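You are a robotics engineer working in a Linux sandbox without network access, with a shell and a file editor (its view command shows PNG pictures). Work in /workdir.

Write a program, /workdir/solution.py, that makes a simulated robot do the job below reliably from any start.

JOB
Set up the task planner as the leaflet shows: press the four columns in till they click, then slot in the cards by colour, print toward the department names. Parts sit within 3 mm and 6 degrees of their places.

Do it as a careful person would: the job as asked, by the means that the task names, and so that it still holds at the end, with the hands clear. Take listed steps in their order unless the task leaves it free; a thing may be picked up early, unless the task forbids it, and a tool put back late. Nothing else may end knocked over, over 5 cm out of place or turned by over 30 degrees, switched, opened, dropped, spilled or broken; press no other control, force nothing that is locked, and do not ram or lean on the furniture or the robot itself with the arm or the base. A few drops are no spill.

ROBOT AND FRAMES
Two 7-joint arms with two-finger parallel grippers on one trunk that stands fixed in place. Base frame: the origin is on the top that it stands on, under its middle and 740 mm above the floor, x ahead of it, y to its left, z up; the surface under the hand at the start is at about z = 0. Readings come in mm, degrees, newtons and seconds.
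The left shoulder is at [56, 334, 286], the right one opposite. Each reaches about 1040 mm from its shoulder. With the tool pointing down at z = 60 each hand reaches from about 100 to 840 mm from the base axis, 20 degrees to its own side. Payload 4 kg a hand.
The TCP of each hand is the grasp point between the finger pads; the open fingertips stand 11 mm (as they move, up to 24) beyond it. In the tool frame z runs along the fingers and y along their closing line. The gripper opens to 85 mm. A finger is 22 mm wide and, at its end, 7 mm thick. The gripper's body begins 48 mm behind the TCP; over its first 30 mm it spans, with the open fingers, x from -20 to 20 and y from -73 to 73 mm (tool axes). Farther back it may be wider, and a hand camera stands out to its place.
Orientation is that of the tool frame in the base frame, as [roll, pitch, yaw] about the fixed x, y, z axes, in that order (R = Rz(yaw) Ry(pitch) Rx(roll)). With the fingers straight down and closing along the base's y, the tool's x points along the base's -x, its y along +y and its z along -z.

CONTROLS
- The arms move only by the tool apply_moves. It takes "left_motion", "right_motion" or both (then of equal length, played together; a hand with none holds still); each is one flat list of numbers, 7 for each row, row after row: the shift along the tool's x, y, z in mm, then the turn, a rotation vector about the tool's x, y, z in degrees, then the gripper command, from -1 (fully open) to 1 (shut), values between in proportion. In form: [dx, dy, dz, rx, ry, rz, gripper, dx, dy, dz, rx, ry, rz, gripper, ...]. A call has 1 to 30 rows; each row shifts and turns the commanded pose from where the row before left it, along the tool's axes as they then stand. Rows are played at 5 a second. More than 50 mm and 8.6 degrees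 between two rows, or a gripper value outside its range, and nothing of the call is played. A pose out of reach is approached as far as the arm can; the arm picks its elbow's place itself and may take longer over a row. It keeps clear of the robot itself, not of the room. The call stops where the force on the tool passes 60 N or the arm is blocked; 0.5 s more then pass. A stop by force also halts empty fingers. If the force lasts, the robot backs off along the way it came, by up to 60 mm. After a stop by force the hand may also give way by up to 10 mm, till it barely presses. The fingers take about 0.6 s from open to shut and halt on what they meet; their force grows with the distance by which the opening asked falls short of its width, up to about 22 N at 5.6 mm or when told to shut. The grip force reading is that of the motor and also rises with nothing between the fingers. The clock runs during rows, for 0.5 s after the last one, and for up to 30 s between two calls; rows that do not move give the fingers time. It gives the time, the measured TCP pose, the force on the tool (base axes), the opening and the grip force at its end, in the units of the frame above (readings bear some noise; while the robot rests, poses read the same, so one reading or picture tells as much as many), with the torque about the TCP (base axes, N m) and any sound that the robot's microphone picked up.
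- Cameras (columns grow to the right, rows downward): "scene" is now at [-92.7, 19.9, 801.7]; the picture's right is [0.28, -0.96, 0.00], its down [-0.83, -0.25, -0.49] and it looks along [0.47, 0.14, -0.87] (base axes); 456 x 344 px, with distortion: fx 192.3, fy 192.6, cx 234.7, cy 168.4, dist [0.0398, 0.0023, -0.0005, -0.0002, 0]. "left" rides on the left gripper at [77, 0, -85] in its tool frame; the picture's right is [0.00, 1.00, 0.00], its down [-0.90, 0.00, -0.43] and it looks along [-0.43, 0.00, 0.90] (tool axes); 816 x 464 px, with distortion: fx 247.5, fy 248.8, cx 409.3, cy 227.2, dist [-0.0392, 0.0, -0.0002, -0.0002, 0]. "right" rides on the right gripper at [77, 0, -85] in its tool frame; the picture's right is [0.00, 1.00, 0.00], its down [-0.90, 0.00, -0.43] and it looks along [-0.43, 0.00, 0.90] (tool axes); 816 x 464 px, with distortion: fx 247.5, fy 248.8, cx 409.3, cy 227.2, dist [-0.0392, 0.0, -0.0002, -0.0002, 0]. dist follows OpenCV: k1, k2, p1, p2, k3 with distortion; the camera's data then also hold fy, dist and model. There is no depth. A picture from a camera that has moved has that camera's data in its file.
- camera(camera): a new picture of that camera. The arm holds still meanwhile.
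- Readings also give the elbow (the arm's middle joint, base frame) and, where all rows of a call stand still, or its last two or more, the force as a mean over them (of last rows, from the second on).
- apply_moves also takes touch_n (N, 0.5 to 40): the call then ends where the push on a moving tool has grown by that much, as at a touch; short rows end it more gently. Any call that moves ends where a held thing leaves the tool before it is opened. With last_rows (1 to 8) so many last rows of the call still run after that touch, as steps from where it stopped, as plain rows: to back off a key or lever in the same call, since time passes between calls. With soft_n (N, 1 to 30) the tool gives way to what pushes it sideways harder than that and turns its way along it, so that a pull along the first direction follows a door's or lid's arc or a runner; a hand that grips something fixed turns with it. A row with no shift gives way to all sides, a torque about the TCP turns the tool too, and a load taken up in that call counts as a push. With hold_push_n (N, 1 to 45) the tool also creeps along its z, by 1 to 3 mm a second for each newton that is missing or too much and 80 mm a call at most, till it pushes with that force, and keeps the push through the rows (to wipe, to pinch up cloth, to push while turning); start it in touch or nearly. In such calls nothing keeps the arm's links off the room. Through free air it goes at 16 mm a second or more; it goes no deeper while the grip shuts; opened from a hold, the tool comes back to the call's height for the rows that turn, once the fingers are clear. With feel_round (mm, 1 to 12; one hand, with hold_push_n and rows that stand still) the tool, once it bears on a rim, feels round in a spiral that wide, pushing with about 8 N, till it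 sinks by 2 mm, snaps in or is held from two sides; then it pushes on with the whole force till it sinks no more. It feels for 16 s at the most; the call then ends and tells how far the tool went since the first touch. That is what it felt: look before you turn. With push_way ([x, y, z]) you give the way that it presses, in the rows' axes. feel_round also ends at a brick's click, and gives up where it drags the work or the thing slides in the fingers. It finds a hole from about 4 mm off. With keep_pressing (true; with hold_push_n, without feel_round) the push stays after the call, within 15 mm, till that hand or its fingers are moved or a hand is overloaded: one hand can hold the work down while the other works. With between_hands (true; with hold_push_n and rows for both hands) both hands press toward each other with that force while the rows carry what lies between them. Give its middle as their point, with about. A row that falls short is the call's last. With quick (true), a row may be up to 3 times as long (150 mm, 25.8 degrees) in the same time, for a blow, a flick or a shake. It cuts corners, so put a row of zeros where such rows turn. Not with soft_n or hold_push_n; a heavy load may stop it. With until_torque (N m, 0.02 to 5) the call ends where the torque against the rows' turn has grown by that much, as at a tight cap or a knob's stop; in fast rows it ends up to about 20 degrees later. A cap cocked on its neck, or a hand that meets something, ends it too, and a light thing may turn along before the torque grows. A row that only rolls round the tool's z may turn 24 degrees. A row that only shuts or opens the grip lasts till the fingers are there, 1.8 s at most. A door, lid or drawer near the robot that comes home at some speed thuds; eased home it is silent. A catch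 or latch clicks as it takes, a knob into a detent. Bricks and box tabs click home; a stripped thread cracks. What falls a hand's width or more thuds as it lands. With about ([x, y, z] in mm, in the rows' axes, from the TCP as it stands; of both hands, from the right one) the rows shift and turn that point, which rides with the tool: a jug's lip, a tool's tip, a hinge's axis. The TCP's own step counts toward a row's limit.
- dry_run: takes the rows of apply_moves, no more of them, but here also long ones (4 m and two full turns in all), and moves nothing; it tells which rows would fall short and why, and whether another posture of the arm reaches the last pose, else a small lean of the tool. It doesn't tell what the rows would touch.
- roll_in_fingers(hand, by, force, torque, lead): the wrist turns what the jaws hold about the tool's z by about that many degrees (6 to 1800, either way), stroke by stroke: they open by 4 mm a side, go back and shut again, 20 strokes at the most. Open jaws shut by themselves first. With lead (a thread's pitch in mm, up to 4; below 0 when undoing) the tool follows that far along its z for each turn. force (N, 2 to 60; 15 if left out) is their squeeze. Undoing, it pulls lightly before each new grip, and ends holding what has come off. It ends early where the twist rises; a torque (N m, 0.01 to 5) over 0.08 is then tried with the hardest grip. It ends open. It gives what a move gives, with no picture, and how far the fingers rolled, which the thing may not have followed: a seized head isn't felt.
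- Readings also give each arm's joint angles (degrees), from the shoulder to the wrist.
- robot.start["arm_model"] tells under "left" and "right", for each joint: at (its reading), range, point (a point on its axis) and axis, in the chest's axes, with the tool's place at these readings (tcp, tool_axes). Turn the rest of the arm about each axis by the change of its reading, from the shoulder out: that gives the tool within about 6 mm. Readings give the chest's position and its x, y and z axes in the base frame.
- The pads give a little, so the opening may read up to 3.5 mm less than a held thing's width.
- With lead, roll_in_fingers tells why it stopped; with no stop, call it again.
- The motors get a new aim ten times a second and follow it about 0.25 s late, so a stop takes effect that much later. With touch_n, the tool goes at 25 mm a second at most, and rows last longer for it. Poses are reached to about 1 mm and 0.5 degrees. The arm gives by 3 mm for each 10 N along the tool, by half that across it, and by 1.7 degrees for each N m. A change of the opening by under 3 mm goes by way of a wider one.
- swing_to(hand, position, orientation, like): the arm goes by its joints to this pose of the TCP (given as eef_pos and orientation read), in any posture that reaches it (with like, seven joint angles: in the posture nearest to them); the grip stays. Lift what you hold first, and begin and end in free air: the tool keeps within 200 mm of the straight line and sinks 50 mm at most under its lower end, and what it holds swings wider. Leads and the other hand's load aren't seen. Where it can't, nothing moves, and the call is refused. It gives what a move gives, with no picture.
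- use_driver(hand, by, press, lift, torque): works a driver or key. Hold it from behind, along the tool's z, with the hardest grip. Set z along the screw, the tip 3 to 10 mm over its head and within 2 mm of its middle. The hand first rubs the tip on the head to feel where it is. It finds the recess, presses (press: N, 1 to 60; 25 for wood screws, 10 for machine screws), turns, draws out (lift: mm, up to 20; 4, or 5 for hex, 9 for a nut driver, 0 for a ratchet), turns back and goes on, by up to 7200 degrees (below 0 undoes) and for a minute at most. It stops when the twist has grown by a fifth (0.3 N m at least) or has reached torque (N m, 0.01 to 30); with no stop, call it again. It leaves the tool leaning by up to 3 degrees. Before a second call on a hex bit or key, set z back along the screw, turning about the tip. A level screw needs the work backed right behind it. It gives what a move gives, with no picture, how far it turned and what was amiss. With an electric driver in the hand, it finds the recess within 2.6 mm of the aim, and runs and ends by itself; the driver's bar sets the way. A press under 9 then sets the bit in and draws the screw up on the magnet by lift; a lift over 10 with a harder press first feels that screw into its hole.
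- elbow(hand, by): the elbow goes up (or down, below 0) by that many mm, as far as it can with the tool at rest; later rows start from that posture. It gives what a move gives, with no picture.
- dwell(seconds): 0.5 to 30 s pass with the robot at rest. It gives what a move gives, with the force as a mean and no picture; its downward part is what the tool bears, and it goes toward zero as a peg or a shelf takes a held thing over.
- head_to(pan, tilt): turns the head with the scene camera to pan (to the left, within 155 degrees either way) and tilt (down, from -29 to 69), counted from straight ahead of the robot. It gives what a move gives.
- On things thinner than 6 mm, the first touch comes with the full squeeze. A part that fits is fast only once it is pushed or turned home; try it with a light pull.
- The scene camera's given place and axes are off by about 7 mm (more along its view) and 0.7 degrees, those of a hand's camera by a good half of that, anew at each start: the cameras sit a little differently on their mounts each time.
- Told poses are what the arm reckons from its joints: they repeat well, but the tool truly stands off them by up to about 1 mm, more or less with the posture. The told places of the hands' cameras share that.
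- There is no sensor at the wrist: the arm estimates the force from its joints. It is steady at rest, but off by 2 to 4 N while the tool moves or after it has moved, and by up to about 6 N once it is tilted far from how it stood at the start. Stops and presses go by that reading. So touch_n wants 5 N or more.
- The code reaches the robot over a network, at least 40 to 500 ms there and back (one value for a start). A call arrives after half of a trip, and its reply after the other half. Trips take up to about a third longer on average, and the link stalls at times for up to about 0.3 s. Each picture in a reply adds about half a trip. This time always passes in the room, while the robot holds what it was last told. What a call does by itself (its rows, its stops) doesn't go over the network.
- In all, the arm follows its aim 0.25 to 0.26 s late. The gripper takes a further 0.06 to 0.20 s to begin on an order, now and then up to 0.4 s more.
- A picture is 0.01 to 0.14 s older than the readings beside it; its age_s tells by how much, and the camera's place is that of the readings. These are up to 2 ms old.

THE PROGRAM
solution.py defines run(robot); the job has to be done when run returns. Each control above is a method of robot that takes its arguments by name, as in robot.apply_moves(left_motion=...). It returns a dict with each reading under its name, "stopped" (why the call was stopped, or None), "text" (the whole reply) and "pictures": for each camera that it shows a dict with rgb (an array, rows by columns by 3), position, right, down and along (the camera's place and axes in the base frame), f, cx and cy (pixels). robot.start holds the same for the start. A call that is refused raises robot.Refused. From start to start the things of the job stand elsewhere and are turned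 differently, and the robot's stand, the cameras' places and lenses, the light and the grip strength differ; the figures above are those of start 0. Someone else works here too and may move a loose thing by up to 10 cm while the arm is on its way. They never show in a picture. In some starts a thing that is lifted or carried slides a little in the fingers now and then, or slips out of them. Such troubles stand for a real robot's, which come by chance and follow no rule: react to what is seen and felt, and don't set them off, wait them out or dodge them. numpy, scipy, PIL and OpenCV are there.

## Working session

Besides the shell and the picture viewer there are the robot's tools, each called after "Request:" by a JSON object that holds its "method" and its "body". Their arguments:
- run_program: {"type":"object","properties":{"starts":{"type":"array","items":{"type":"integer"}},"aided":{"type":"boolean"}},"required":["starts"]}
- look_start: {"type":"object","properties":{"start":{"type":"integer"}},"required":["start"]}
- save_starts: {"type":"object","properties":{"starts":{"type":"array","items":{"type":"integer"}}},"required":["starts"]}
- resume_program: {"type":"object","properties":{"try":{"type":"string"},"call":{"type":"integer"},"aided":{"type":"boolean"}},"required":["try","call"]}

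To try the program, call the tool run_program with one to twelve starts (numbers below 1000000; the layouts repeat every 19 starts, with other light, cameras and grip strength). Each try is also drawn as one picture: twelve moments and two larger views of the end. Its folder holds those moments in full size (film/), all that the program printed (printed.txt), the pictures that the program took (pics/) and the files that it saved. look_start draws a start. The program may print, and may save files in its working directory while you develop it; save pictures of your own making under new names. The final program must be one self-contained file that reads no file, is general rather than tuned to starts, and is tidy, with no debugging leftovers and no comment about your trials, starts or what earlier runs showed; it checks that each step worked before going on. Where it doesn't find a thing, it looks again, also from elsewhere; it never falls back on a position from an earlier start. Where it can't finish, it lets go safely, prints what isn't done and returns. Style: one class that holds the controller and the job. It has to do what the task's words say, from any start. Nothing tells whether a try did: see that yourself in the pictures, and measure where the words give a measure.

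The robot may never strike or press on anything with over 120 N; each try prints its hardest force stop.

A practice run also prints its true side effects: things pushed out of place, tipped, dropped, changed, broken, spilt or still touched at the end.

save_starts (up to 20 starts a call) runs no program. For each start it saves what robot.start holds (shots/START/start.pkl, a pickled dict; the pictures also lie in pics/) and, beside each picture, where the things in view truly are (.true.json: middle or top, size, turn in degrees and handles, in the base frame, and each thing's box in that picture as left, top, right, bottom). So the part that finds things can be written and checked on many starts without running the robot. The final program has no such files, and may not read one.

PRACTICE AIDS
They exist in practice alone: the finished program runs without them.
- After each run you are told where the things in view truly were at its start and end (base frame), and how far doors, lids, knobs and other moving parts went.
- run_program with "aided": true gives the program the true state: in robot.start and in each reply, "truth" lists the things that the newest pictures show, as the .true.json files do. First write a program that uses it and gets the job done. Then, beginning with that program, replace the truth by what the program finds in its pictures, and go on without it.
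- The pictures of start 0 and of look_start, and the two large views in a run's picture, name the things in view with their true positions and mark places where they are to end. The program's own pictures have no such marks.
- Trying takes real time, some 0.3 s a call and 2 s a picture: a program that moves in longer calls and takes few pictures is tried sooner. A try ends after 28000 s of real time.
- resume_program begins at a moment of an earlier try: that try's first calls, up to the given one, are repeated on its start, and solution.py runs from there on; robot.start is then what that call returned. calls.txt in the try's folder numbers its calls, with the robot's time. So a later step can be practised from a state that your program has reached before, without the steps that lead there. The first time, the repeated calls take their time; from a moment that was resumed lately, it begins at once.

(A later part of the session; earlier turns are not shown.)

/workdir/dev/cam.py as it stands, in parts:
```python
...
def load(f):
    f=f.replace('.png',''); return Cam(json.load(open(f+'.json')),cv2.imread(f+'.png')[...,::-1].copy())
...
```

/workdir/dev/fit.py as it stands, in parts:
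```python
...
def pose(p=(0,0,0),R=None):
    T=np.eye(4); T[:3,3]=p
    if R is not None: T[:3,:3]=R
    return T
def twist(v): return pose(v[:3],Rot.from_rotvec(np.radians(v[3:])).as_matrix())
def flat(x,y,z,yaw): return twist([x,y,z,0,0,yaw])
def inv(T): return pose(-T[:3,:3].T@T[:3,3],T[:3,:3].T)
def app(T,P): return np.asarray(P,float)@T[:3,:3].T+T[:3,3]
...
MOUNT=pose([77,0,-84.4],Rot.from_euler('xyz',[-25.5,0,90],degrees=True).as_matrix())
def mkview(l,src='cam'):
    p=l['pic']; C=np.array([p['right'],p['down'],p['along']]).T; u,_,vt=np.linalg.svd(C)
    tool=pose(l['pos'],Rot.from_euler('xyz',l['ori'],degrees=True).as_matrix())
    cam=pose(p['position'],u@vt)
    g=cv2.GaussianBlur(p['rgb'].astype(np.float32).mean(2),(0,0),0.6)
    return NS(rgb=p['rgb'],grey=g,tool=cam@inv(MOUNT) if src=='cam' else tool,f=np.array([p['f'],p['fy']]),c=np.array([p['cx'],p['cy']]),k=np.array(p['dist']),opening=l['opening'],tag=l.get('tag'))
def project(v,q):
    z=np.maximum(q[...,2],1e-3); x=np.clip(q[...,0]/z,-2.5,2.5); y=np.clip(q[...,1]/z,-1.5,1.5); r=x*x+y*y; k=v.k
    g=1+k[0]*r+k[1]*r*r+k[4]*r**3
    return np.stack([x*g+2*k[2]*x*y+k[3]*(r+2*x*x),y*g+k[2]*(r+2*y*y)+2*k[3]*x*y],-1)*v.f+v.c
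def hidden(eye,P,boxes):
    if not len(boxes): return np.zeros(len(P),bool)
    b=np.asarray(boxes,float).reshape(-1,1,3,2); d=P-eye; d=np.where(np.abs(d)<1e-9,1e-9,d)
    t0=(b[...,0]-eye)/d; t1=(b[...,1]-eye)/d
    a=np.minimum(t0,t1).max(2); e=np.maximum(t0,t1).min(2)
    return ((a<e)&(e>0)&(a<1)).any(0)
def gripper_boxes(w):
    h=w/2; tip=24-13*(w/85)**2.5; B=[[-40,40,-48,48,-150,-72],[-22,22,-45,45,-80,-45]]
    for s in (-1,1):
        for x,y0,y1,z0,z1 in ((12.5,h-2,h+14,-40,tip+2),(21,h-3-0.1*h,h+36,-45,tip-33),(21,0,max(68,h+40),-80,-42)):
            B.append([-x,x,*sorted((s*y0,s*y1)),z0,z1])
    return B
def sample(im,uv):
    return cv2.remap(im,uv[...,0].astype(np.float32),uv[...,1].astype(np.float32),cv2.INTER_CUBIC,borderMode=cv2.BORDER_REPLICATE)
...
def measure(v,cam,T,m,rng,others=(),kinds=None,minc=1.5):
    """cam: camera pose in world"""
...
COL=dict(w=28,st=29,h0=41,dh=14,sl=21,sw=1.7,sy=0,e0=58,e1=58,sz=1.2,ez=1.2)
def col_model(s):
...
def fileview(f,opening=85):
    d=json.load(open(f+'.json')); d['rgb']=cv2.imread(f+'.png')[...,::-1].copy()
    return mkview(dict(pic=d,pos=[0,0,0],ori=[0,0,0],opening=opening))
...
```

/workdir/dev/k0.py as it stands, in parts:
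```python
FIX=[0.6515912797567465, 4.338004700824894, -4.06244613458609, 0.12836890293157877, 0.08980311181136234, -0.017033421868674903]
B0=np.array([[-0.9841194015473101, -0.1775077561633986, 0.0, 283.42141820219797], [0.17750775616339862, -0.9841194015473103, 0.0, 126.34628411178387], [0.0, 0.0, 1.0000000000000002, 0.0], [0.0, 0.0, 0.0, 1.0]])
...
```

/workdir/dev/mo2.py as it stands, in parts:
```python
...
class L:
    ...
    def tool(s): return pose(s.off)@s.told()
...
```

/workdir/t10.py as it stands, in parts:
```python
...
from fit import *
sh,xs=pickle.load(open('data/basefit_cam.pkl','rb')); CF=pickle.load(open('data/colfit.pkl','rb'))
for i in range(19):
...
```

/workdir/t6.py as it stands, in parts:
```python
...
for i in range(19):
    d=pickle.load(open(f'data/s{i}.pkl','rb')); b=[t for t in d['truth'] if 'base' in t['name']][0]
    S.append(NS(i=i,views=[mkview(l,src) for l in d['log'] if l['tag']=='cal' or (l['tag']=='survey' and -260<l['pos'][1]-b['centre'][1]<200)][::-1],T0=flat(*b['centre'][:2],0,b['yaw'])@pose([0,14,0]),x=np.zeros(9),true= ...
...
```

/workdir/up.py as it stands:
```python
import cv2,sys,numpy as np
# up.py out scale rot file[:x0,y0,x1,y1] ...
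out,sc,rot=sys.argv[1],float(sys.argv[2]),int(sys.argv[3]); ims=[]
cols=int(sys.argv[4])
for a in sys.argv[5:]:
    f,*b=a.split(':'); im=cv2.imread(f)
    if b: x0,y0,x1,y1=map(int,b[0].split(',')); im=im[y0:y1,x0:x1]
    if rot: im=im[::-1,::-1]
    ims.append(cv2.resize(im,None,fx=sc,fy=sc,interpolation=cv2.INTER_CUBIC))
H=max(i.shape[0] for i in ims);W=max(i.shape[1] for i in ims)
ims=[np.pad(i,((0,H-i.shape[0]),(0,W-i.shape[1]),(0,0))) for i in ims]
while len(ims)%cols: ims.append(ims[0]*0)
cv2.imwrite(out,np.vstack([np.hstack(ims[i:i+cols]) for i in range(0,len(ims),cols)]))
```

```bash
cd /workdir; grep -v '^right_\|^left_\|^chest' runs/009_start0/printed.txt | cut -c1-200 | head -90; ls runs/009_start0/pics/*left.png | wc -l
```

```text
pull t 106.5 at [387.53  95.7   71.7 ] err [-0.1  0.5  0.8] [-0.55 -0.2   0.01] F [ 0.2 -0.6 -0.8] Tq [-0.14, 0.06, -0.04] o 56.2 22.5 {'heard': 'pop'}
 t 107.8 at [387.33  95.5   69.3 ] err [-0.3  0.3  1.4] [-0.55 -0.2   0.01] F [ 0.2 -0.6  0.5] Tq [-0.08, 0.03, 0.01] o 56.2 21.8 {}
open t 109.8 at [387.33  95.5   69.3 ] err [-0.3  0.3  1.4] [-0.55 -0.2   0.01] F [ 0.2 -0.5  0.8] Tq [-0.04, 0.03, 0.01] o 61.6 0.1 {}
 t 111.9 at [386.83  96.6  189.4 ] err [-0.8  1.4  1.5] [-0.56 -0.3   0.11] F [-0.8 -0.8  0.1] Tq [-0.12, 0.0, -0.03] o 61.6 0.0 {}
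swing t 120.0 at [237.73 -75.2  169.7 ] err [-0.27 -0.2  -0.3 ] [ 0.09 -0.11  0.3 ] F [ 0.  -0.5  0.5] Tq [-0.05, 0.08, 0.06] o 61.6 0.1 {}
 t 121.5 at [237.83 -75.2  109.5 ] err [-0.17 -0.2  -0.5 ] [ 0.09 -0.11 -0.2 ] F [ 0.5 -0.5  0.6] Tq [-0.1, 0.14, 0.21] o 21.6 0.1 {}
at card t 124.0 at [237.75 -74.64  70.08] err [-0.25  0.36  0.08] [ 0.09 -0.11 -0.2 ] F [ 0.5 -1.1  0.9] Tq [-0.06, -0.02, 0.16] o 21.6 0.0 {}
shut t 125.9 at [237.85 -74.74  70.28] err [-0.15  0.26  0.28] [-0.01 -0.1  -0.2 ] F [ 0.5 -1.1  1.1] Tq [-0.1, -0.01, 0.04] o 2.2 15.9 {}
 t 128.7 at [238.27 -75.57 200.3 ] err [ 0.25 -0.54  0.38] [ 0.09 -0.11 -0.2 ] F [-0.1 -0.7  0.9] Tq [-0.14, 0.09, -0.12] o 2.2 16.3 {}
swing t 135.2 at [382.17  63.83 220.8 ] err [ 0.18 -0.53 -0.2 ] [0.21 0.06 0.22] F [-0.3 -1.3  0.1] Tq [-0.07, -0.08, -0.01] o 2.2 15.2 {}
 t 137.0 at [382.07  64.43 169.  ] err [0.08 0.07 0.  ] [0.21 0.06 0.22] F [ 0.4 -0.9  0.7] Tq [-0.04, 0.07, 0.1] o 2.2 16.3 {}
  fit [ 0.    0.22 -0.02  0.   -0.05  0.01] n 142 / 142 med 0.21
  fit [ 1.23 -0.04  3.48 -0.68 -0.93 -0.59] n 158 / 159 med 0.24
above t 139.5 at [382.66  62.68 160.94] err [0.13 0.4  0.12] [ 0.24  0.07 -0.  ] F [ 1.9 -1.3  0.7] Tq [0.02, 0.34, 0.2] o 2.2 16.0 {}
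enter t 143.5 at [382.42  62.33 149.05] err [ 0.06 -0.14  0.23] [ 0.24  0.07 -0.  ] F [ 0.1 -0.6  0.2] Tq [-0.15, 0.09, 0.11] o 2.2 16.0 {}
down t 148.4 at [382.4   62.15 120.66] err [ 0.55 -0.82  5.83] [ 0.12 -0.01 -0.  ] F [-0.5 -2.5  2.2] Tq [0.04, -0.23, 0.03] o 2.2 15.4 {'stopped': 'stopped in row 18 '}
depth 36.17873389720272
open t 151.0 at [382.02  63.04 120.75] err [-0.4  0.9  0.1] [0. 0. 0.] F [-0.8 -1.7  1. ] Tq [-0.03, -0.1, 0.04] o 10.8 0.1 {}
 t 152.7 at [381.82  63.04 170.85] err [-0.6  0.9  0.2] [0. 0. 0.] F [-0.6 -1.2  1.8] Tq [0.08, -0.14, -0.09] o 10.8 0.0 {}
 t 154.5 at [382.15  63.12 250.39] err [-0.3  1.  -0.2] [-0.02 -0.1  -0.  ] F [-0.1 -1.3 -0.1] Tq [-0.12, -0.01, 0.06] o 10.8 0.2 {}
swing t 160.9 at [269.75 -79.48 169.69] err [-0.25 -0.48 -0.31] [ 0.12  0.19 -0.1 ] F [ 0.2 -1.5  0.2] Tq [0.13, 0.22, 0.12] o 10.8 0.1 {}
 t 162.4 at [269.45 -79.08 110.19] err [-0.55 -0.08  0.19] [ 0.12  0.19 -0.1 ] F [-0.9 -0.2  1.5] Tq [-0.13, -0.05, 0.05] o 20.9 0.0 {}
at card t 164.8 at [270.06 -78.76  70.09] err [0.06 0.24 0.09] [ 0.12  0.19 -0.1 ] F [ 0.1 -1.   1.8] Tq [-0.05, 0.03, 0.28] o 20.9 0.1 {}
shut t 166.7 at [270.36 -78.86  70.29] err [0.36 0.14 0.29] [ 0.01  0.1  -0.1 ] F [ 0.5 -1.2  2.1] Tq [-0.05, 0.02, 0.24] o 2.2 15.7 {}
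 t 169.4 at [269.84 -78.56 200.58] err [-0.14  0.44  0.59] [ 0.02  0.2  -0.1 ] F [ 0.2  1.4 -0.1] Tq [-0.35, 0.05, 0.04] o 2.2 16.0 {}
swing t 176.0 at [388.04  90.24 210.08] err [-0.65  0.2  -0.08] [ 0.1  -0.11 -0.1 ] F [ 0.  -1.2 -0.1] Tq [0.01, 0.04, 0.04] o 2.2 15.6 {}
 t 177.8 at [387.84  90.74 158.08] err [-0.08 -0.07 -0.09] [ 0.01 -0.09 -0.1 ] F [-0.3 -0.4  0.1] Tq [-0.16, -0.14, 0.13] o 2.2 16.2 {}
  fit [-0.02  0.32  0.38 -0.02  0.03 -0.05] n 223 / 223 med 0.2
  fit [ 0.71 -0.33  2.4   0.04 -0.05 -0.67] n 146 / 158 med 0.33
above t 180.3 at [386.18  91.73 146.96] err [0.04 0.41 0.24] [-0.06  0.14  0.04] F [-0.6 -1.   0.4] Tq [-0.03, -0.16, 0.1] o 2.2 16.4 {}
enter t 184.1 at [386.09  91.44 135.05] err [-0.02  0.12  0.33] [-0.06  0.14  0.04] F [1.  0.  1.2] Tq [-0.06, 0.08, 0.18] o 2.2 15.9 {}
down t 188.8 at [386.79  91.33 106.14] err [0.72 0.01 5.43] [-0.06  0.14  0.04] F [ 0.4 -0.1  0.8] Tq [-0.15, -0.02, 0.2] o 2.2 15.8 {'stopped': 'stopped in row 17 ', 'heard': 'snap'}
depth 36.574732593470245
open t 191.2 at [386.01  91.53 106.75] err [-0.8  0.2  0.6] [-0.02 -0.1   0.  ] F [0.5 2.1 3.3] Tq [-0.3, 0.2, 0.18] o 10.4 0.1 {'heard': 'pop'}
 t 192.9 at [385.71  90.93 156.85] err [-1.1 -0.4  0.7] [-0.02 -0.1   0.  ] F [ 0.2 -1.  -0.2] Tq [-0.07, 0.12, 0.0] o 10.8 0.0 {}
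 t 194.7 at [385.13  91.82 236.42] err [-1.7  0.5  0.3] [-0.02 -0.1   0.  ] F [-0.4  0.5  0.9] Tq [-0.24, 0.02, -0.03] o 10.8 0.0 {}
swing t 200.8 at [369.03 -88.18 170.52] err [ 0.03 -0.18  0.52] [-0.09  0.11  0.1 ] F [-0.7 -1.3  1.8] Tq [-0.02, -0.11, -0.01] o 10.8 0.1 {}
 t 202.3 at [368.83 -87.38 109.82] err [-0.17  0.62 -0.18] [0.01 0.1  0.  ] F [-0.3 -1.3  0.8] Tq [-0.03, -0.15, 0.08] o 20.9 0.0 {}
at card t 204.9 at [368.82 -87.88  69.84] err [-0.18  0.12 -0.16] [0.01 0.1  0.  ] F [ 0.3 -1.2  1.1] Tq [0.0, 0.05, 0.18] o 20.9 0.1 {}
shut t 207.0 at [368.92 -87.88  70.14] err [-0.08  0.12  0.14] [0.01 0.1  0.  ] F [ 0.4 -1.   0.8] Tq [0.01, 0.11, 0.11] o 2.2 16.1 {}
 t 209.8 at [369.01 -88.37 179.83] err [  0.02  -0.38 -20.16] [-0.1   0.01  0.  ] F [-0.5  0.1  2.3] Tq [-0.11, -0.03, 0.01] o 0.0 18.4 {'stopped': 'stopped in row 7 ('}
swing t 215.6 at [391.81 121.43 196.23] err [-0.18  0.16  0.52] [ 0.06  0.22 -0.06] F [-0.6 -1.1  0.9] Tq [0.05, -0.1, 0.12] o 0.0 17.8 {}
 t 217.5 at [391.51 121.23 143.13] err [-0.41 -0.04 -0.58] [ 0.06  0.22 -0.06] F [ 0.9 -0.9  0.6] Tq [0.0, 0.14, 0.18] o 0.0 18.1 {}
  fit [-0.04 -0.36 -0.16  0.01  0.02 -0.05] n 211 / 211 med 0.21
  fit [ 0.78 -0.66  1.45 -1.47 -1.02 -0.15] n 150 / 162 med 0.26
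above t 220.2 at [390.32 118.52 132.25] err [-0.   -0.39  0.24] [-0.28  0.02 -0.04] F [ 0.1 -0.5  1.1] Tq [-0.18, -0.01, 0.23] o 0.0 17.5 {}
enter t 224.2 at [390.53 119.11 120.45] err [ 0.37 -0.14  0.44] [-0.26  0.12 -0.04] F [-0.3 -1.2  0.5] Tq [-0.06, 0.0, 0.17] o 0.0 18.0 {}
down t 229.5 at [390.13 120.21  87.26] err [ 0.4  -0.02  1.23] [-0.28  0.02 -0.04] F [-0.5 -0.7  1.6] Tq [0.01, -0.1, 0.24] o 0.0 18.1 {'stopped': 'stopped in row 18 ', 'heard': 'snap'}
depth 40.779779079028316
open t 231.9 at [390.32 122.82  88.37] err [0.2 2.6 1.1] [ 0.3  -0.05  0.19] F [-0.6  3.9  3.8] Tq [-0.14, -0.04, 0.07] o 10.8 0.0 {}
 t 233.5 at [389.22 119.32 137.87] err [-0.9 -0.9  0.6] [ 0.2  -0.04  0.1 ] F [ 0.5 -0.5  0.7] Tq [-0.06, 0.07, -0.15] o 10.8 0.0 {'heard': 'pop'}
 t 235.3 at [389.22 119.61 217.75] err [-0.9 -0.6  0.5] [ 0.06 -0.21  0.1 ] F [ 0.1 -0.1  1.3] Tq [-0.24, 0.06, 0.03] o 10.8 0.1 {}
swing t 241.4 at [303.12 -82.19 170.25] err [ 0.12 -0.19  0.25] [0.21 0.08 0.1 ] F [ 0.4 -0.7  1.4] Tq [-0.12, 0.23, -0.01] o 10.8 0.1 {}
 t 242.9 at [302.72 -81.79 109.45] err [-0.28  0.21 -0.55] [0.01 0.1  0.1 ] F [-0.3 -0.7  0.7] Tq [-0.03, -0.06, 0.08] o 20.9 0.0 {}
at card t 245.5 at [303.01 -82.07  70.27] err [ 0.01 -0.07  0.27] [0.  0.  0.1] F [0.7 0.6 1.1] Tq [-0.29, 0.24, -0.01] o 20.9 0.0 {}
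shut t 247.6 at [303.01 -82.07  70.07] err [ 0.01 -0.07  0.07] [0.  0.  0.1] F [0.7 0.6 1.2] Tq [-0.25, 0.24, 0.08] o 2.2 16.2 {}
 t 250.3 at [303.21 -81.97 201.07] err [0.21 0.03 1.07] [0.  0.  0.1] F [ 0.  -0.2  0.1] Tq [-0.21, 0.14, -0.02] o 2.2 15.8 {}
swing t 256.4 at [399.11 141.83 188.07] err [-0.07 -3.64  6.39] [-1.42 -0.06 -0.62] F [-2.9 -6.1 14.9] Tq [-0.58, 0.03, -0.03] o 11.5 21.4 {}
 t 257.8 at [398.61 132.83 185.57] err [  0.1  -14.13  55.87] [-3.16  0.38 -0.79] F [-2.1  1.7  7.9] Tq [-0.92, 0.32, -0.04] o 9.7 16.4 {'stopped': 'stopped in row 3 (', 'stops so far': '1, the hardes
  fit [ 0.03 -0.4  -0.16  0.34 -0.    0.03] n 183 / 205 med 0.15
  fit [ 0.71  2.11  4.2  -0.02 -0.01 -0.69] n 73 / 196 med 0.2
above t 261.2 at [395.68 116.49 180.53] err [ -0.87 -29.23  60.51] [-3.49  0.38 -0.93] F [-3.1 -5.2  8.8] Tq [-0.64, 0.2, 0.31] o 6.8 21.4 {'stopped': 'stopped in row 10 ', 'stops so far': '2, the har
enter t 263.3 at [395.99 115.   181.93] err [ -0.55 -30.66  73.91] [-3.47  0.48 -0.93] F [-0.1 -4.   3.4] Tq [-0.39, 0.41, 0.16] o 5.8 20.2 {'stopped': 'stopped in row 3 (', 'stops so far': '2, the ha
feel t 267.0 at [393.38 104.3  178.04] err [ -2.6 -10.7  -3.9] [-0.75 -0.15  0.4 ] F [ 0.1 -3.   1.7] Tq [-0.57, 0.24, 0.18] o 4.0 18.1 {'stopped': 'stopped in row 6 (', 'the left tool went since the 
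1.01]
left joints allow a turn about the tool's z of: [80.0, -360.0]
the left tool went since the first touch: [-2.9, -10.7, -4.0]
head pan, tilt: [16.5, 60.4]
stops so far: 2, the hardest at 76 N
stopped in row 6 (left hand): it sank and bears again, or is held from two sides; the commanded pose is now the measured one
down t 269.1 at [392.57 101.3  177.14] err [-0.8 -3.  39.1] [-0.98  0.2  -0.11] F [-0.3 -2.8  1.9] Tq [-0.42, 0.28, 0.13] o 2.9 16.1 {'stopped': 'stopped in row 4 (', 'stops so far': '2, the hardest a
depth -61.113667034961566
open t 271.5 at [393.17 102.8  176.65] err [ 0.6  1.5 -0.5] [ 0.71 -0.04  0.11] F [ 0.  -0.5  1.6] Tq [-0.19, 0.09, 0.07] o 11.2 0.6 {'stops so far': '2, the hardest at '}
 t 273.2 at [392.17 101.8  226.45] err [-0.4  0.5 -0.7] [ 0.69 -0.14  0.11] F [0.7 0.2 0.5] Tq [-0.2, 0.19, 0.05] o 10.8 0.0 {'heard': 'thud', 'stops so far': '2, the hardest at '}
 t 275.0 at [392.18 101.3  307.45] err [-0.4  0.   0.3] [ 0.67 -0.24  0.11] F [0.1 0.8 1.9] Tq [-0.13, 0.01, -0.08] o 10.8 0.1 {'stops so far': '2, the hardest at '}
swing t 286.2 at [363.98 235.5  199.35] err [-0.22  0.44  0.01] [-0.27  0.04 -0.01] F [0.3 0.  0.6] Tq [-0.23, 0.01, -0.09] o 10.8 0.0 {'stops so far': '2, the hardest at '}
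31
```

View /workdir/runs/009_start0/film.png

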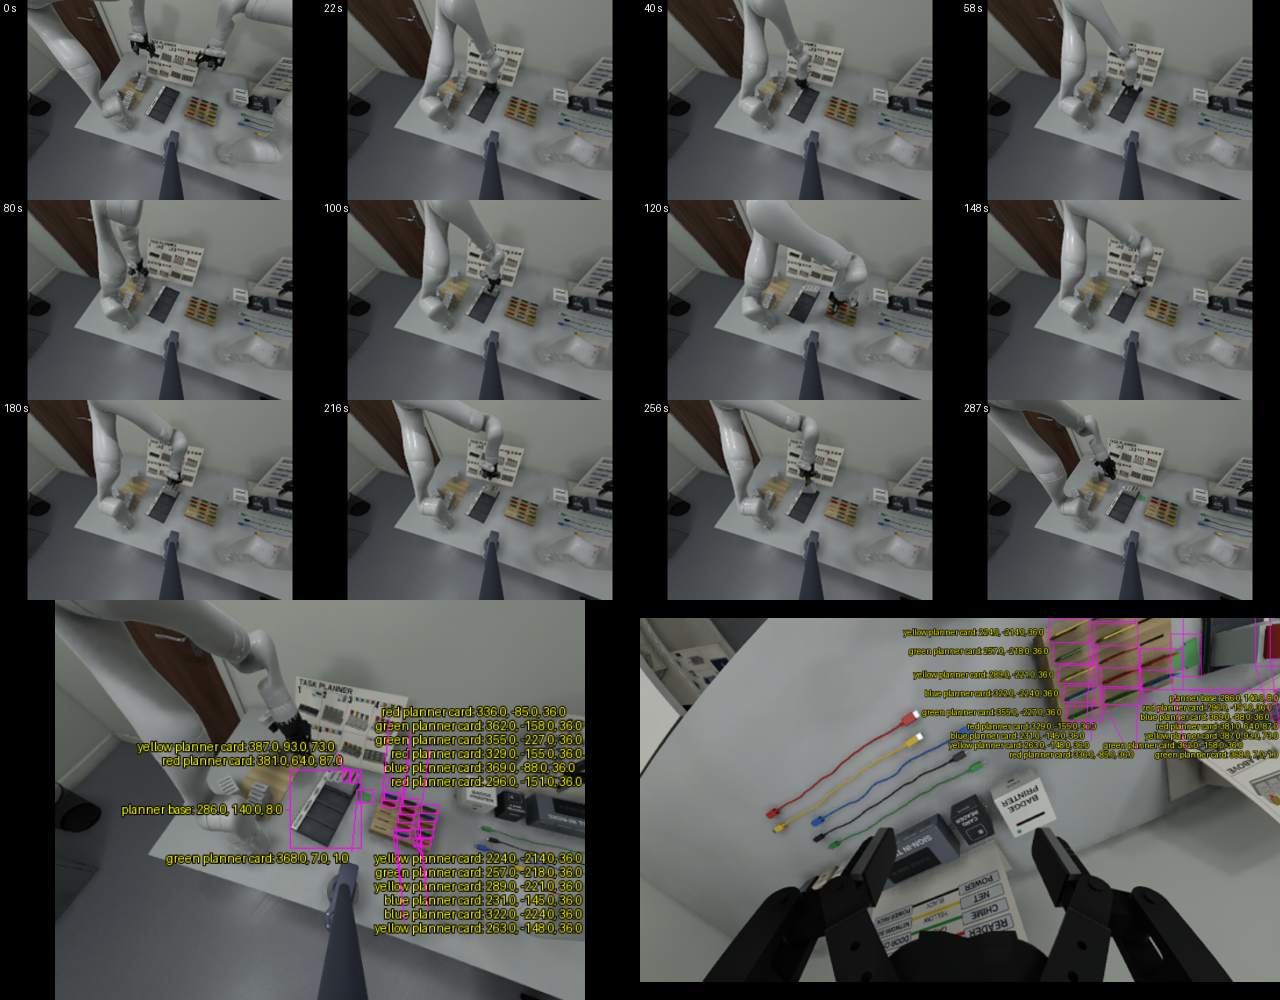

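```bash
cd /workdir; ls runs/009_start0/pics/*left.png | tr '\n' ' ' | sed 's/runs.009_start0.pics.//g'; python up.py v/a.png 1 1 2 $(ls runs/009_start0/pics/*left.png | tail -10)
```

```text
066_left.png 075_left.png 078_left.png 084_left.png 086_left.png 088_left.png 091_left.png 094_left.png 099_left.png 102_left.png 107_left.png 110_left.png 112_left.png 114_left.png 118_left.png 123_left.png 126_left.png 131_left.png 133_left.png 135_left.png 138_left.png 141_left.png 146_left.png 149_left.png 154_left.png 156_left.png 158_left.png 160_left.png 162_left.png 166_left.png 170_left.png 
```

View /workdir/v/a.png

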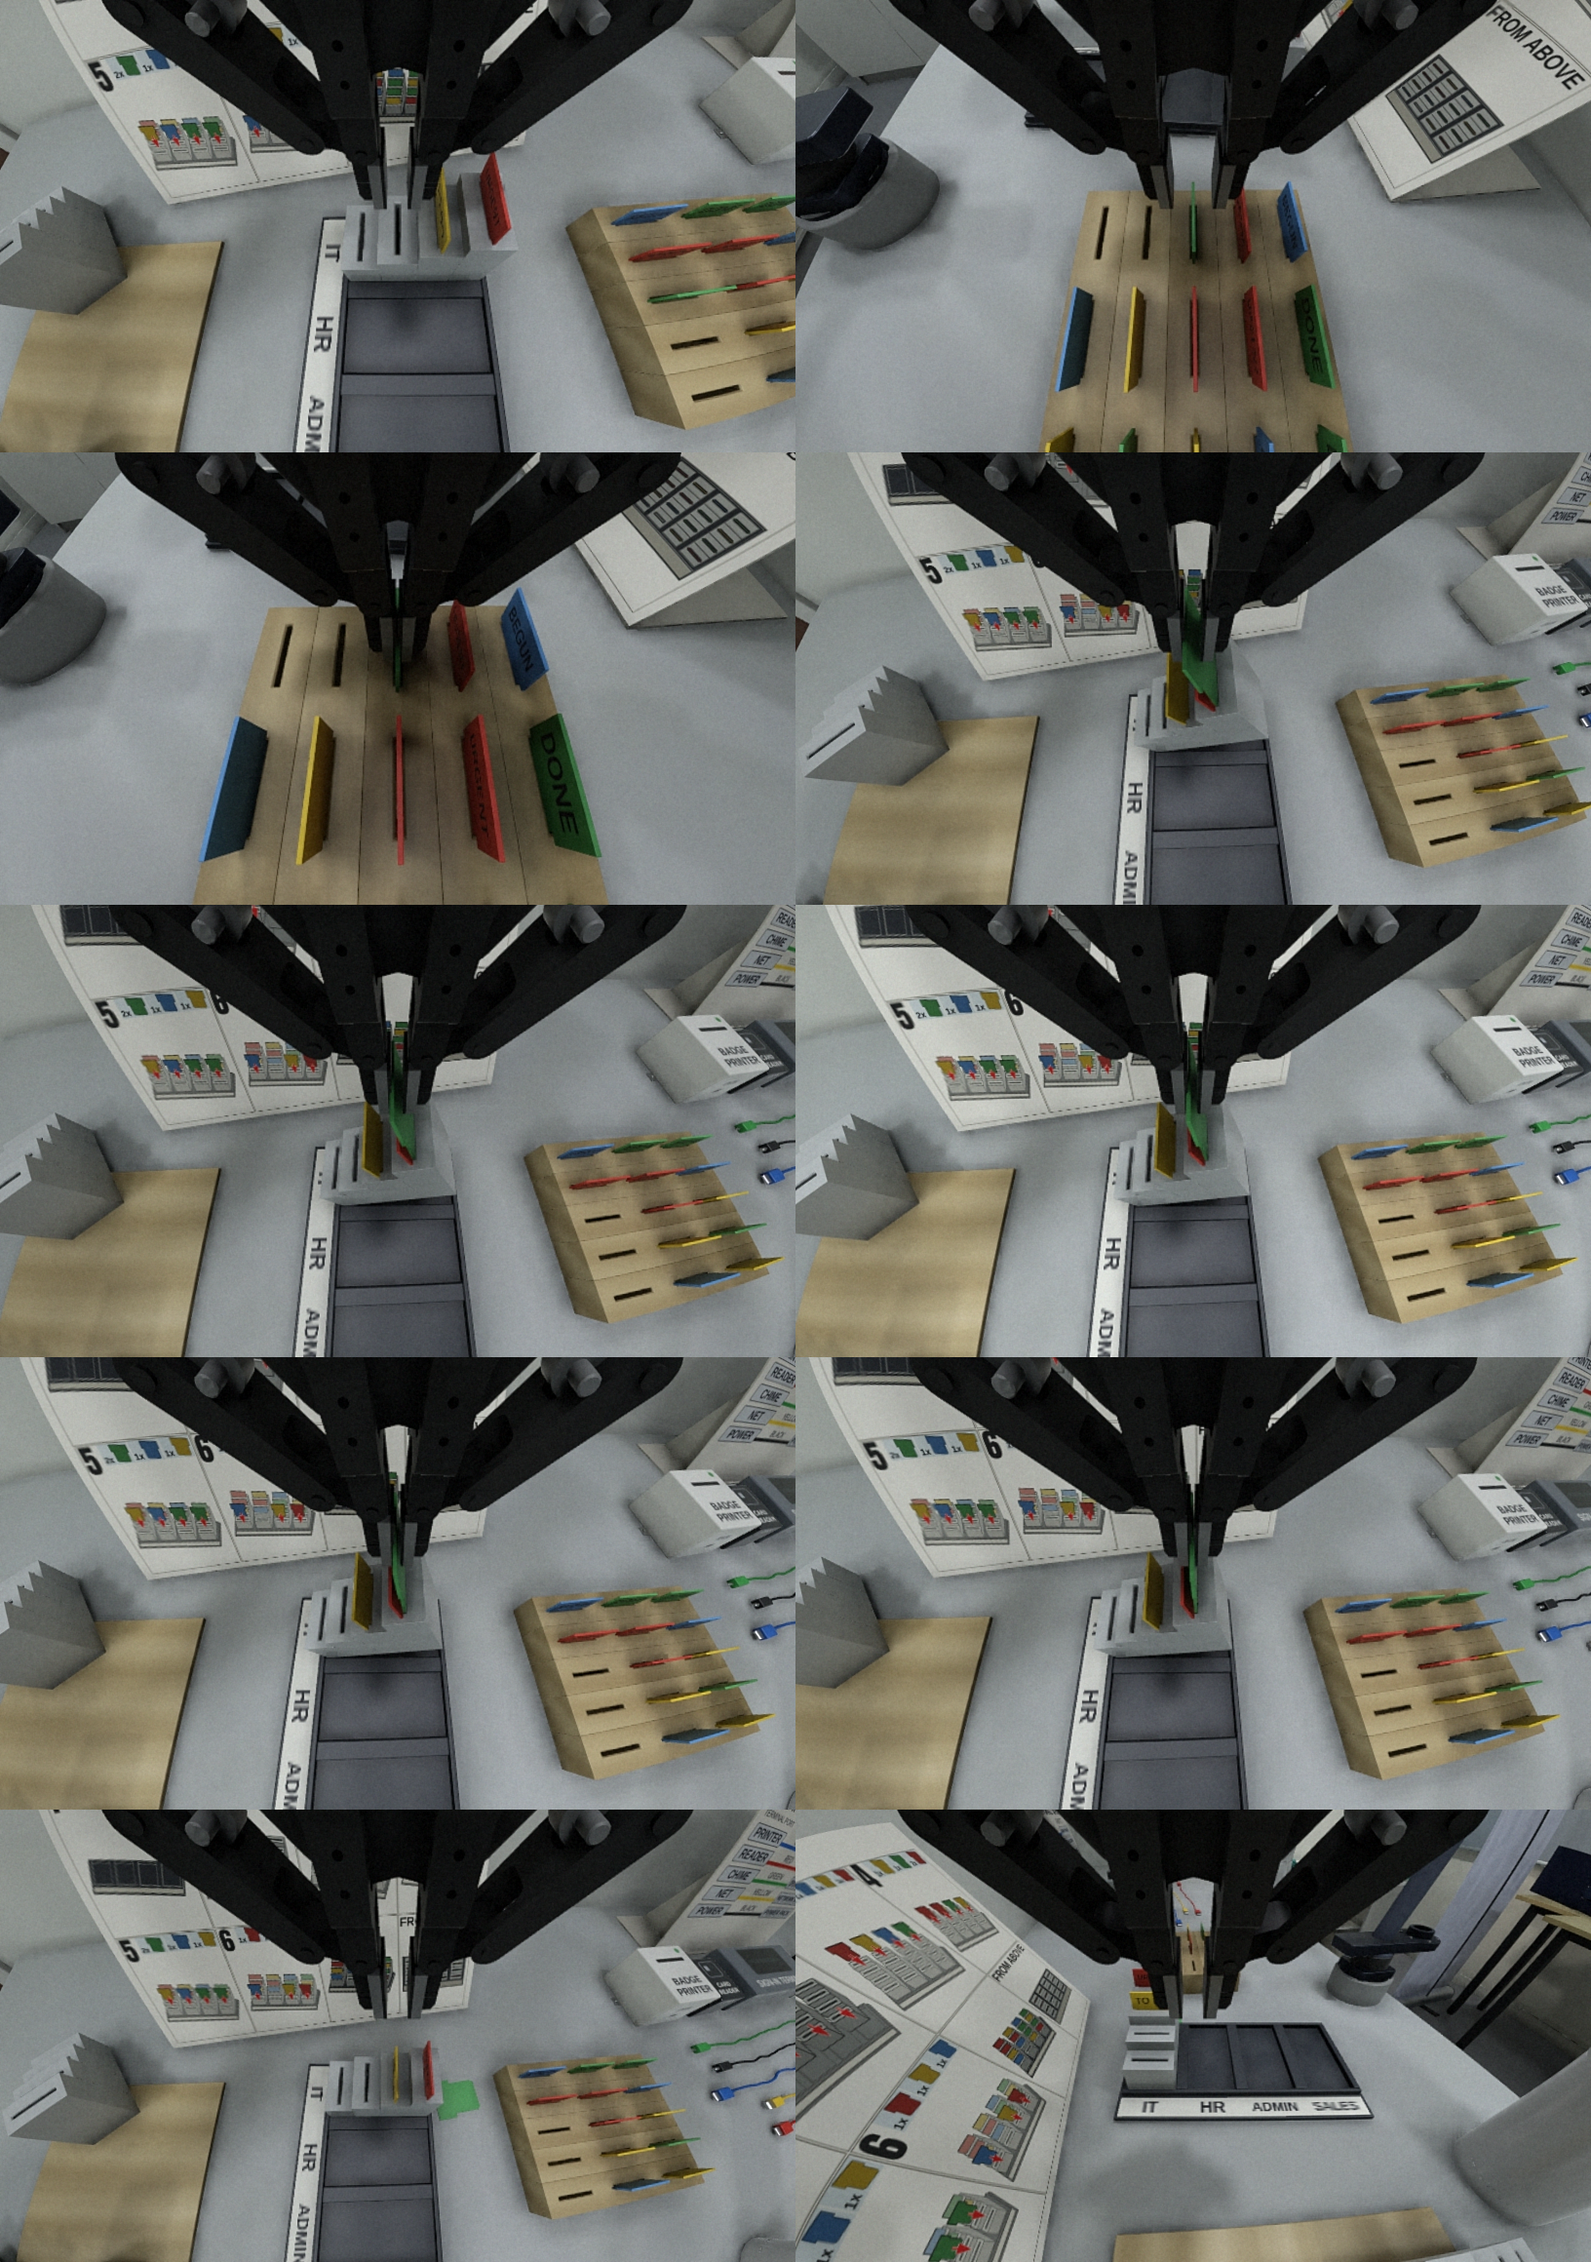

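```bash
cd /workdir; cat > t13.py <<'E'
import sys; sys.path.insert(0,'dev')
from fit import *
sh,xs=pickle.load(open('data/basefit_cam.pkl','rb'))
im=np.full((900,900,3),255,np.uint8); D={}
def put(c,bgr,name):
    c=np.log(np.asarray(c,float)+4); a=c[...,0]-c[...,1]; b=c[...,2]-c[...,1]
    for x,y in zip(a.ravel(),b.ravel()): cv2.circle(im,(int(450+x*200),int(450-y*200)),1,bgr,-1)
    D.setdefault(name,[]).append(np.c_[a.ravel(),b.ravel(),c.max(-1).ravel()])
for i in range(19):
    d=pickle.load(open(f'data/s{i}.pkl','rb')); V=[mkview(l) for l in d['log']]
    for v in V:
        cam=v.tool@MOUNT@twist(xs[i][:6]); rgb=cv2.GaussianBlur(v.rgb.astype(np.float32),(0,0),.7)
        px=rgb[::4,::4].reshape(-1,3); g=px.mean(1); px=px[(g>np.percentile(g,60))&(np.ptp(px,axis=1)<.25*px.max(1))]; wb=np.median(px/px.mean(1,keepdims=True),0); rgb/=wb
        for t in d['truth']:
            if 'card' not in t['name']: continue
            T=flat(*t['centre'][:2],0,t['yaw']); e=app(inv(T),cam[:3,3])
            if np.linalg.norm(e)>380: continue
            col=t['name'].split()[0]
            for P,nm in (([[-12,0,64.5],[12,0,64.5]],col),([[-18,0,58],[18,0,58]],col),([[34,0,42]],'wood')):
                if nm=='wood' and abs(e[0])>60: continue
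                W=app(T,P); uv=project(v,app(inv(cam),W))
                if (uv<3).any() or (uv>[812,460]).any() or hidden(app(inv(v.tool),cam[:3,3]),app(inv(v.tool),W),gripper_boxes(85)).any(): continue
                put(sample(rgb,uv[None]),dict(red=(0,0,255),green=(0,160,0),blue=(255,0,0),yellow=(0,200,220),wood=(0,0,0))[nm],nm)
cv2.line(im,(450,0),(450,900),(0,0,0)); cv2.line(im,(0,450),(900,450),(0,0,0)); cv2.imwrite('v/a.png',im)
for k,v in D.items(): v=np.vstack(v); print(k,len(v),np.percentile(v,[5,50,95],axis=0).T.tolist())
E
python t13.py | sed 's/\([0-9]\.[0-9][0-9]\)[0-9]*/\1/g'
cat > t14.py <<'E'
import sys; sys.path.insert(0,'dev')
from fit import *
exec(open('dev/k0.py').read())
fix=twist(np.array(FIX))
def V(run,n,o):
    v=fileview(f'runs/{run}_start0/pics/{n}_left',o); v.cam=v.tool@MOUNT@fix; return v
S=[NS(views=[V('008','065',56),V('009','066',56)],T0=B0@pose([-108,0,8]),sig=[3,3,.01,.01,.01,2])]
S+=[NS(views=[V('008',n,56)],T0=None,sig=[3,3,3,3,3,3]) for n in ('054','056','060','062')]
S+=[NS(views=[V('008','049',85)],T0=flat(378.7,353,7,-97.3),sig=[3,3,3,3,3,3])]
S+=[NS(views=[V('009',n,2) for n in ('084','086','088')],T0=B0@pose([-107,0,9]),sig=[3,3,3,3,3,3])]
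for s in S:
    s.x=np.zeros(6)
    if s.T0 is None: s.T0=s.views[0].tool@inv(pose([0,11.5,60],Rot.from_euler('z',90,degrees=True).as_matrix()@np.diag([-1.,1,-1])))
def res(s,x,m):
    T=s.T0@twist(x)
    return np.concatenate([((project(v,app(inv(v.cam)@T,m.P[o[0]]))-o[1])*o[2]).sum(1)*o[3] for v,o in zip(s.views,s.obs)]+[.3*x/s.sig])
def step(s,m,rng):
    T=s.T0@twist(s.x); s.obs=[measure(v,v.cam,T,m,rng) for v in s.views]
    s.x=least_squares(lambda x:res(s,x,m),s.x,loss='soft_l1',f_scale=.3,max_nfev=20).x
sh=dict(COL,h0=42); keys=list(sh); m=col_model(sh)
for it,rng in enumerate((5,4,3,3,2,2,1.5,1.5,1.5)):
    for s in S: step(s,m,rng)
    if it<2: continue
    A=np.eye(len(keys))*1e-1; g=np.zeros(len(keys)); ms=[col_model({**sh,k:sh[k]+.01}) for k in keys]; allr=[]
    for s in S:
        r=res(s,s.x,m); w=1/np.sqrt(1+(r/.3)**2); allr.append(r)
        Js=np.array([(res(s,s.x,mm)-r)/.01 for mm in ms]).T*w[:,None]; Jx=np.array([(res(s,s.x+.001*e,m)-r)/.001 for e in np.eye(6)]).T*w[:,None]
        Q=np.linalg.qr(Jx)[0]; Js-=Q@(Q.T@Js); A+=Js.T@Js; g+=Js.T@(r*w)
    d=-np.linalg.solve(A,g); sh={k:round(sh[k]+x,2) for k,x in zip(keys,d)}; m=col_model(sh)
print(it,np.median(np.abs(np.concatenate(allr))).round(3),{k:float(v) for k,v in sh.items()})
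for s in S: print(s.x)
K=np.concatenate([m.K[o[0]] for s in S for o in s.obs]); r=np.concatenate([res(s,s.x,m)[:-6] for s in S])
print({str(k):(int((K==k).sum()),float(np.median(np.abs(r[K==k])).round(2))) for k in set(K)})
E
python t14.py
```

```text
red 758 [[0.42, 0.73, 1.10], [-0.43, -0.20, -0.11], [4.20, 4.74, 5.19]]
yellow 490 [[0.12, 0.15, 0.25], [-1.57, -0.74, -0.49], [4.17, 4.84, 5.26]]
wood 208 [[0.07, 0.10, 0.13], [-0.27, -0.20, -0.14], [4.36, 4.91, 5.27]]
green 524 [[-0.55, -0.30, -0.12], [-0.75, -0.44, -0.30], [3.85, 4.49, 4.97]]
blue 482 [[-0.40, -0.25, -0.10], [0.10, 0.23, 0.34], [4.09, 4.70, 5.16]]
8 0.186 {'w': 27.85, 'st': 28.56, 'h0': 42.99, 'dh': 13.89, 'sl': 20.72, 'sw': 1.83, 'sy': -0.52, 'e0': 57.96, 'e1': 58.0, 'sz': -0.08, 'ez': 1.33}
[-0.2   0.63  0.   -0.    0.   -0.04]
[-0.08 -0.    0.03  0.46 -0.01  0.07]
[ 0.13  0.08  0.06  0.56 -0.22 -0.05]
[-0.   -0.15 -0.27  0.21 -0.04  0.11]
[-0.19 -0.08 -0.15  0.29  0.15  0.19]
[ 0.71  0.08  0.08  0.53 -0.11  0.16]
[ 0.32  1.07  1.26 -0.69 -0.71 -0.43]
{'nose': (151, 0.23), 'end': (130, 0.2), 'side': (70, 0.2), 'slot': (789, 0.21), 'Sside': (227, 0.11), 'foot': (36, 0.19)}
```

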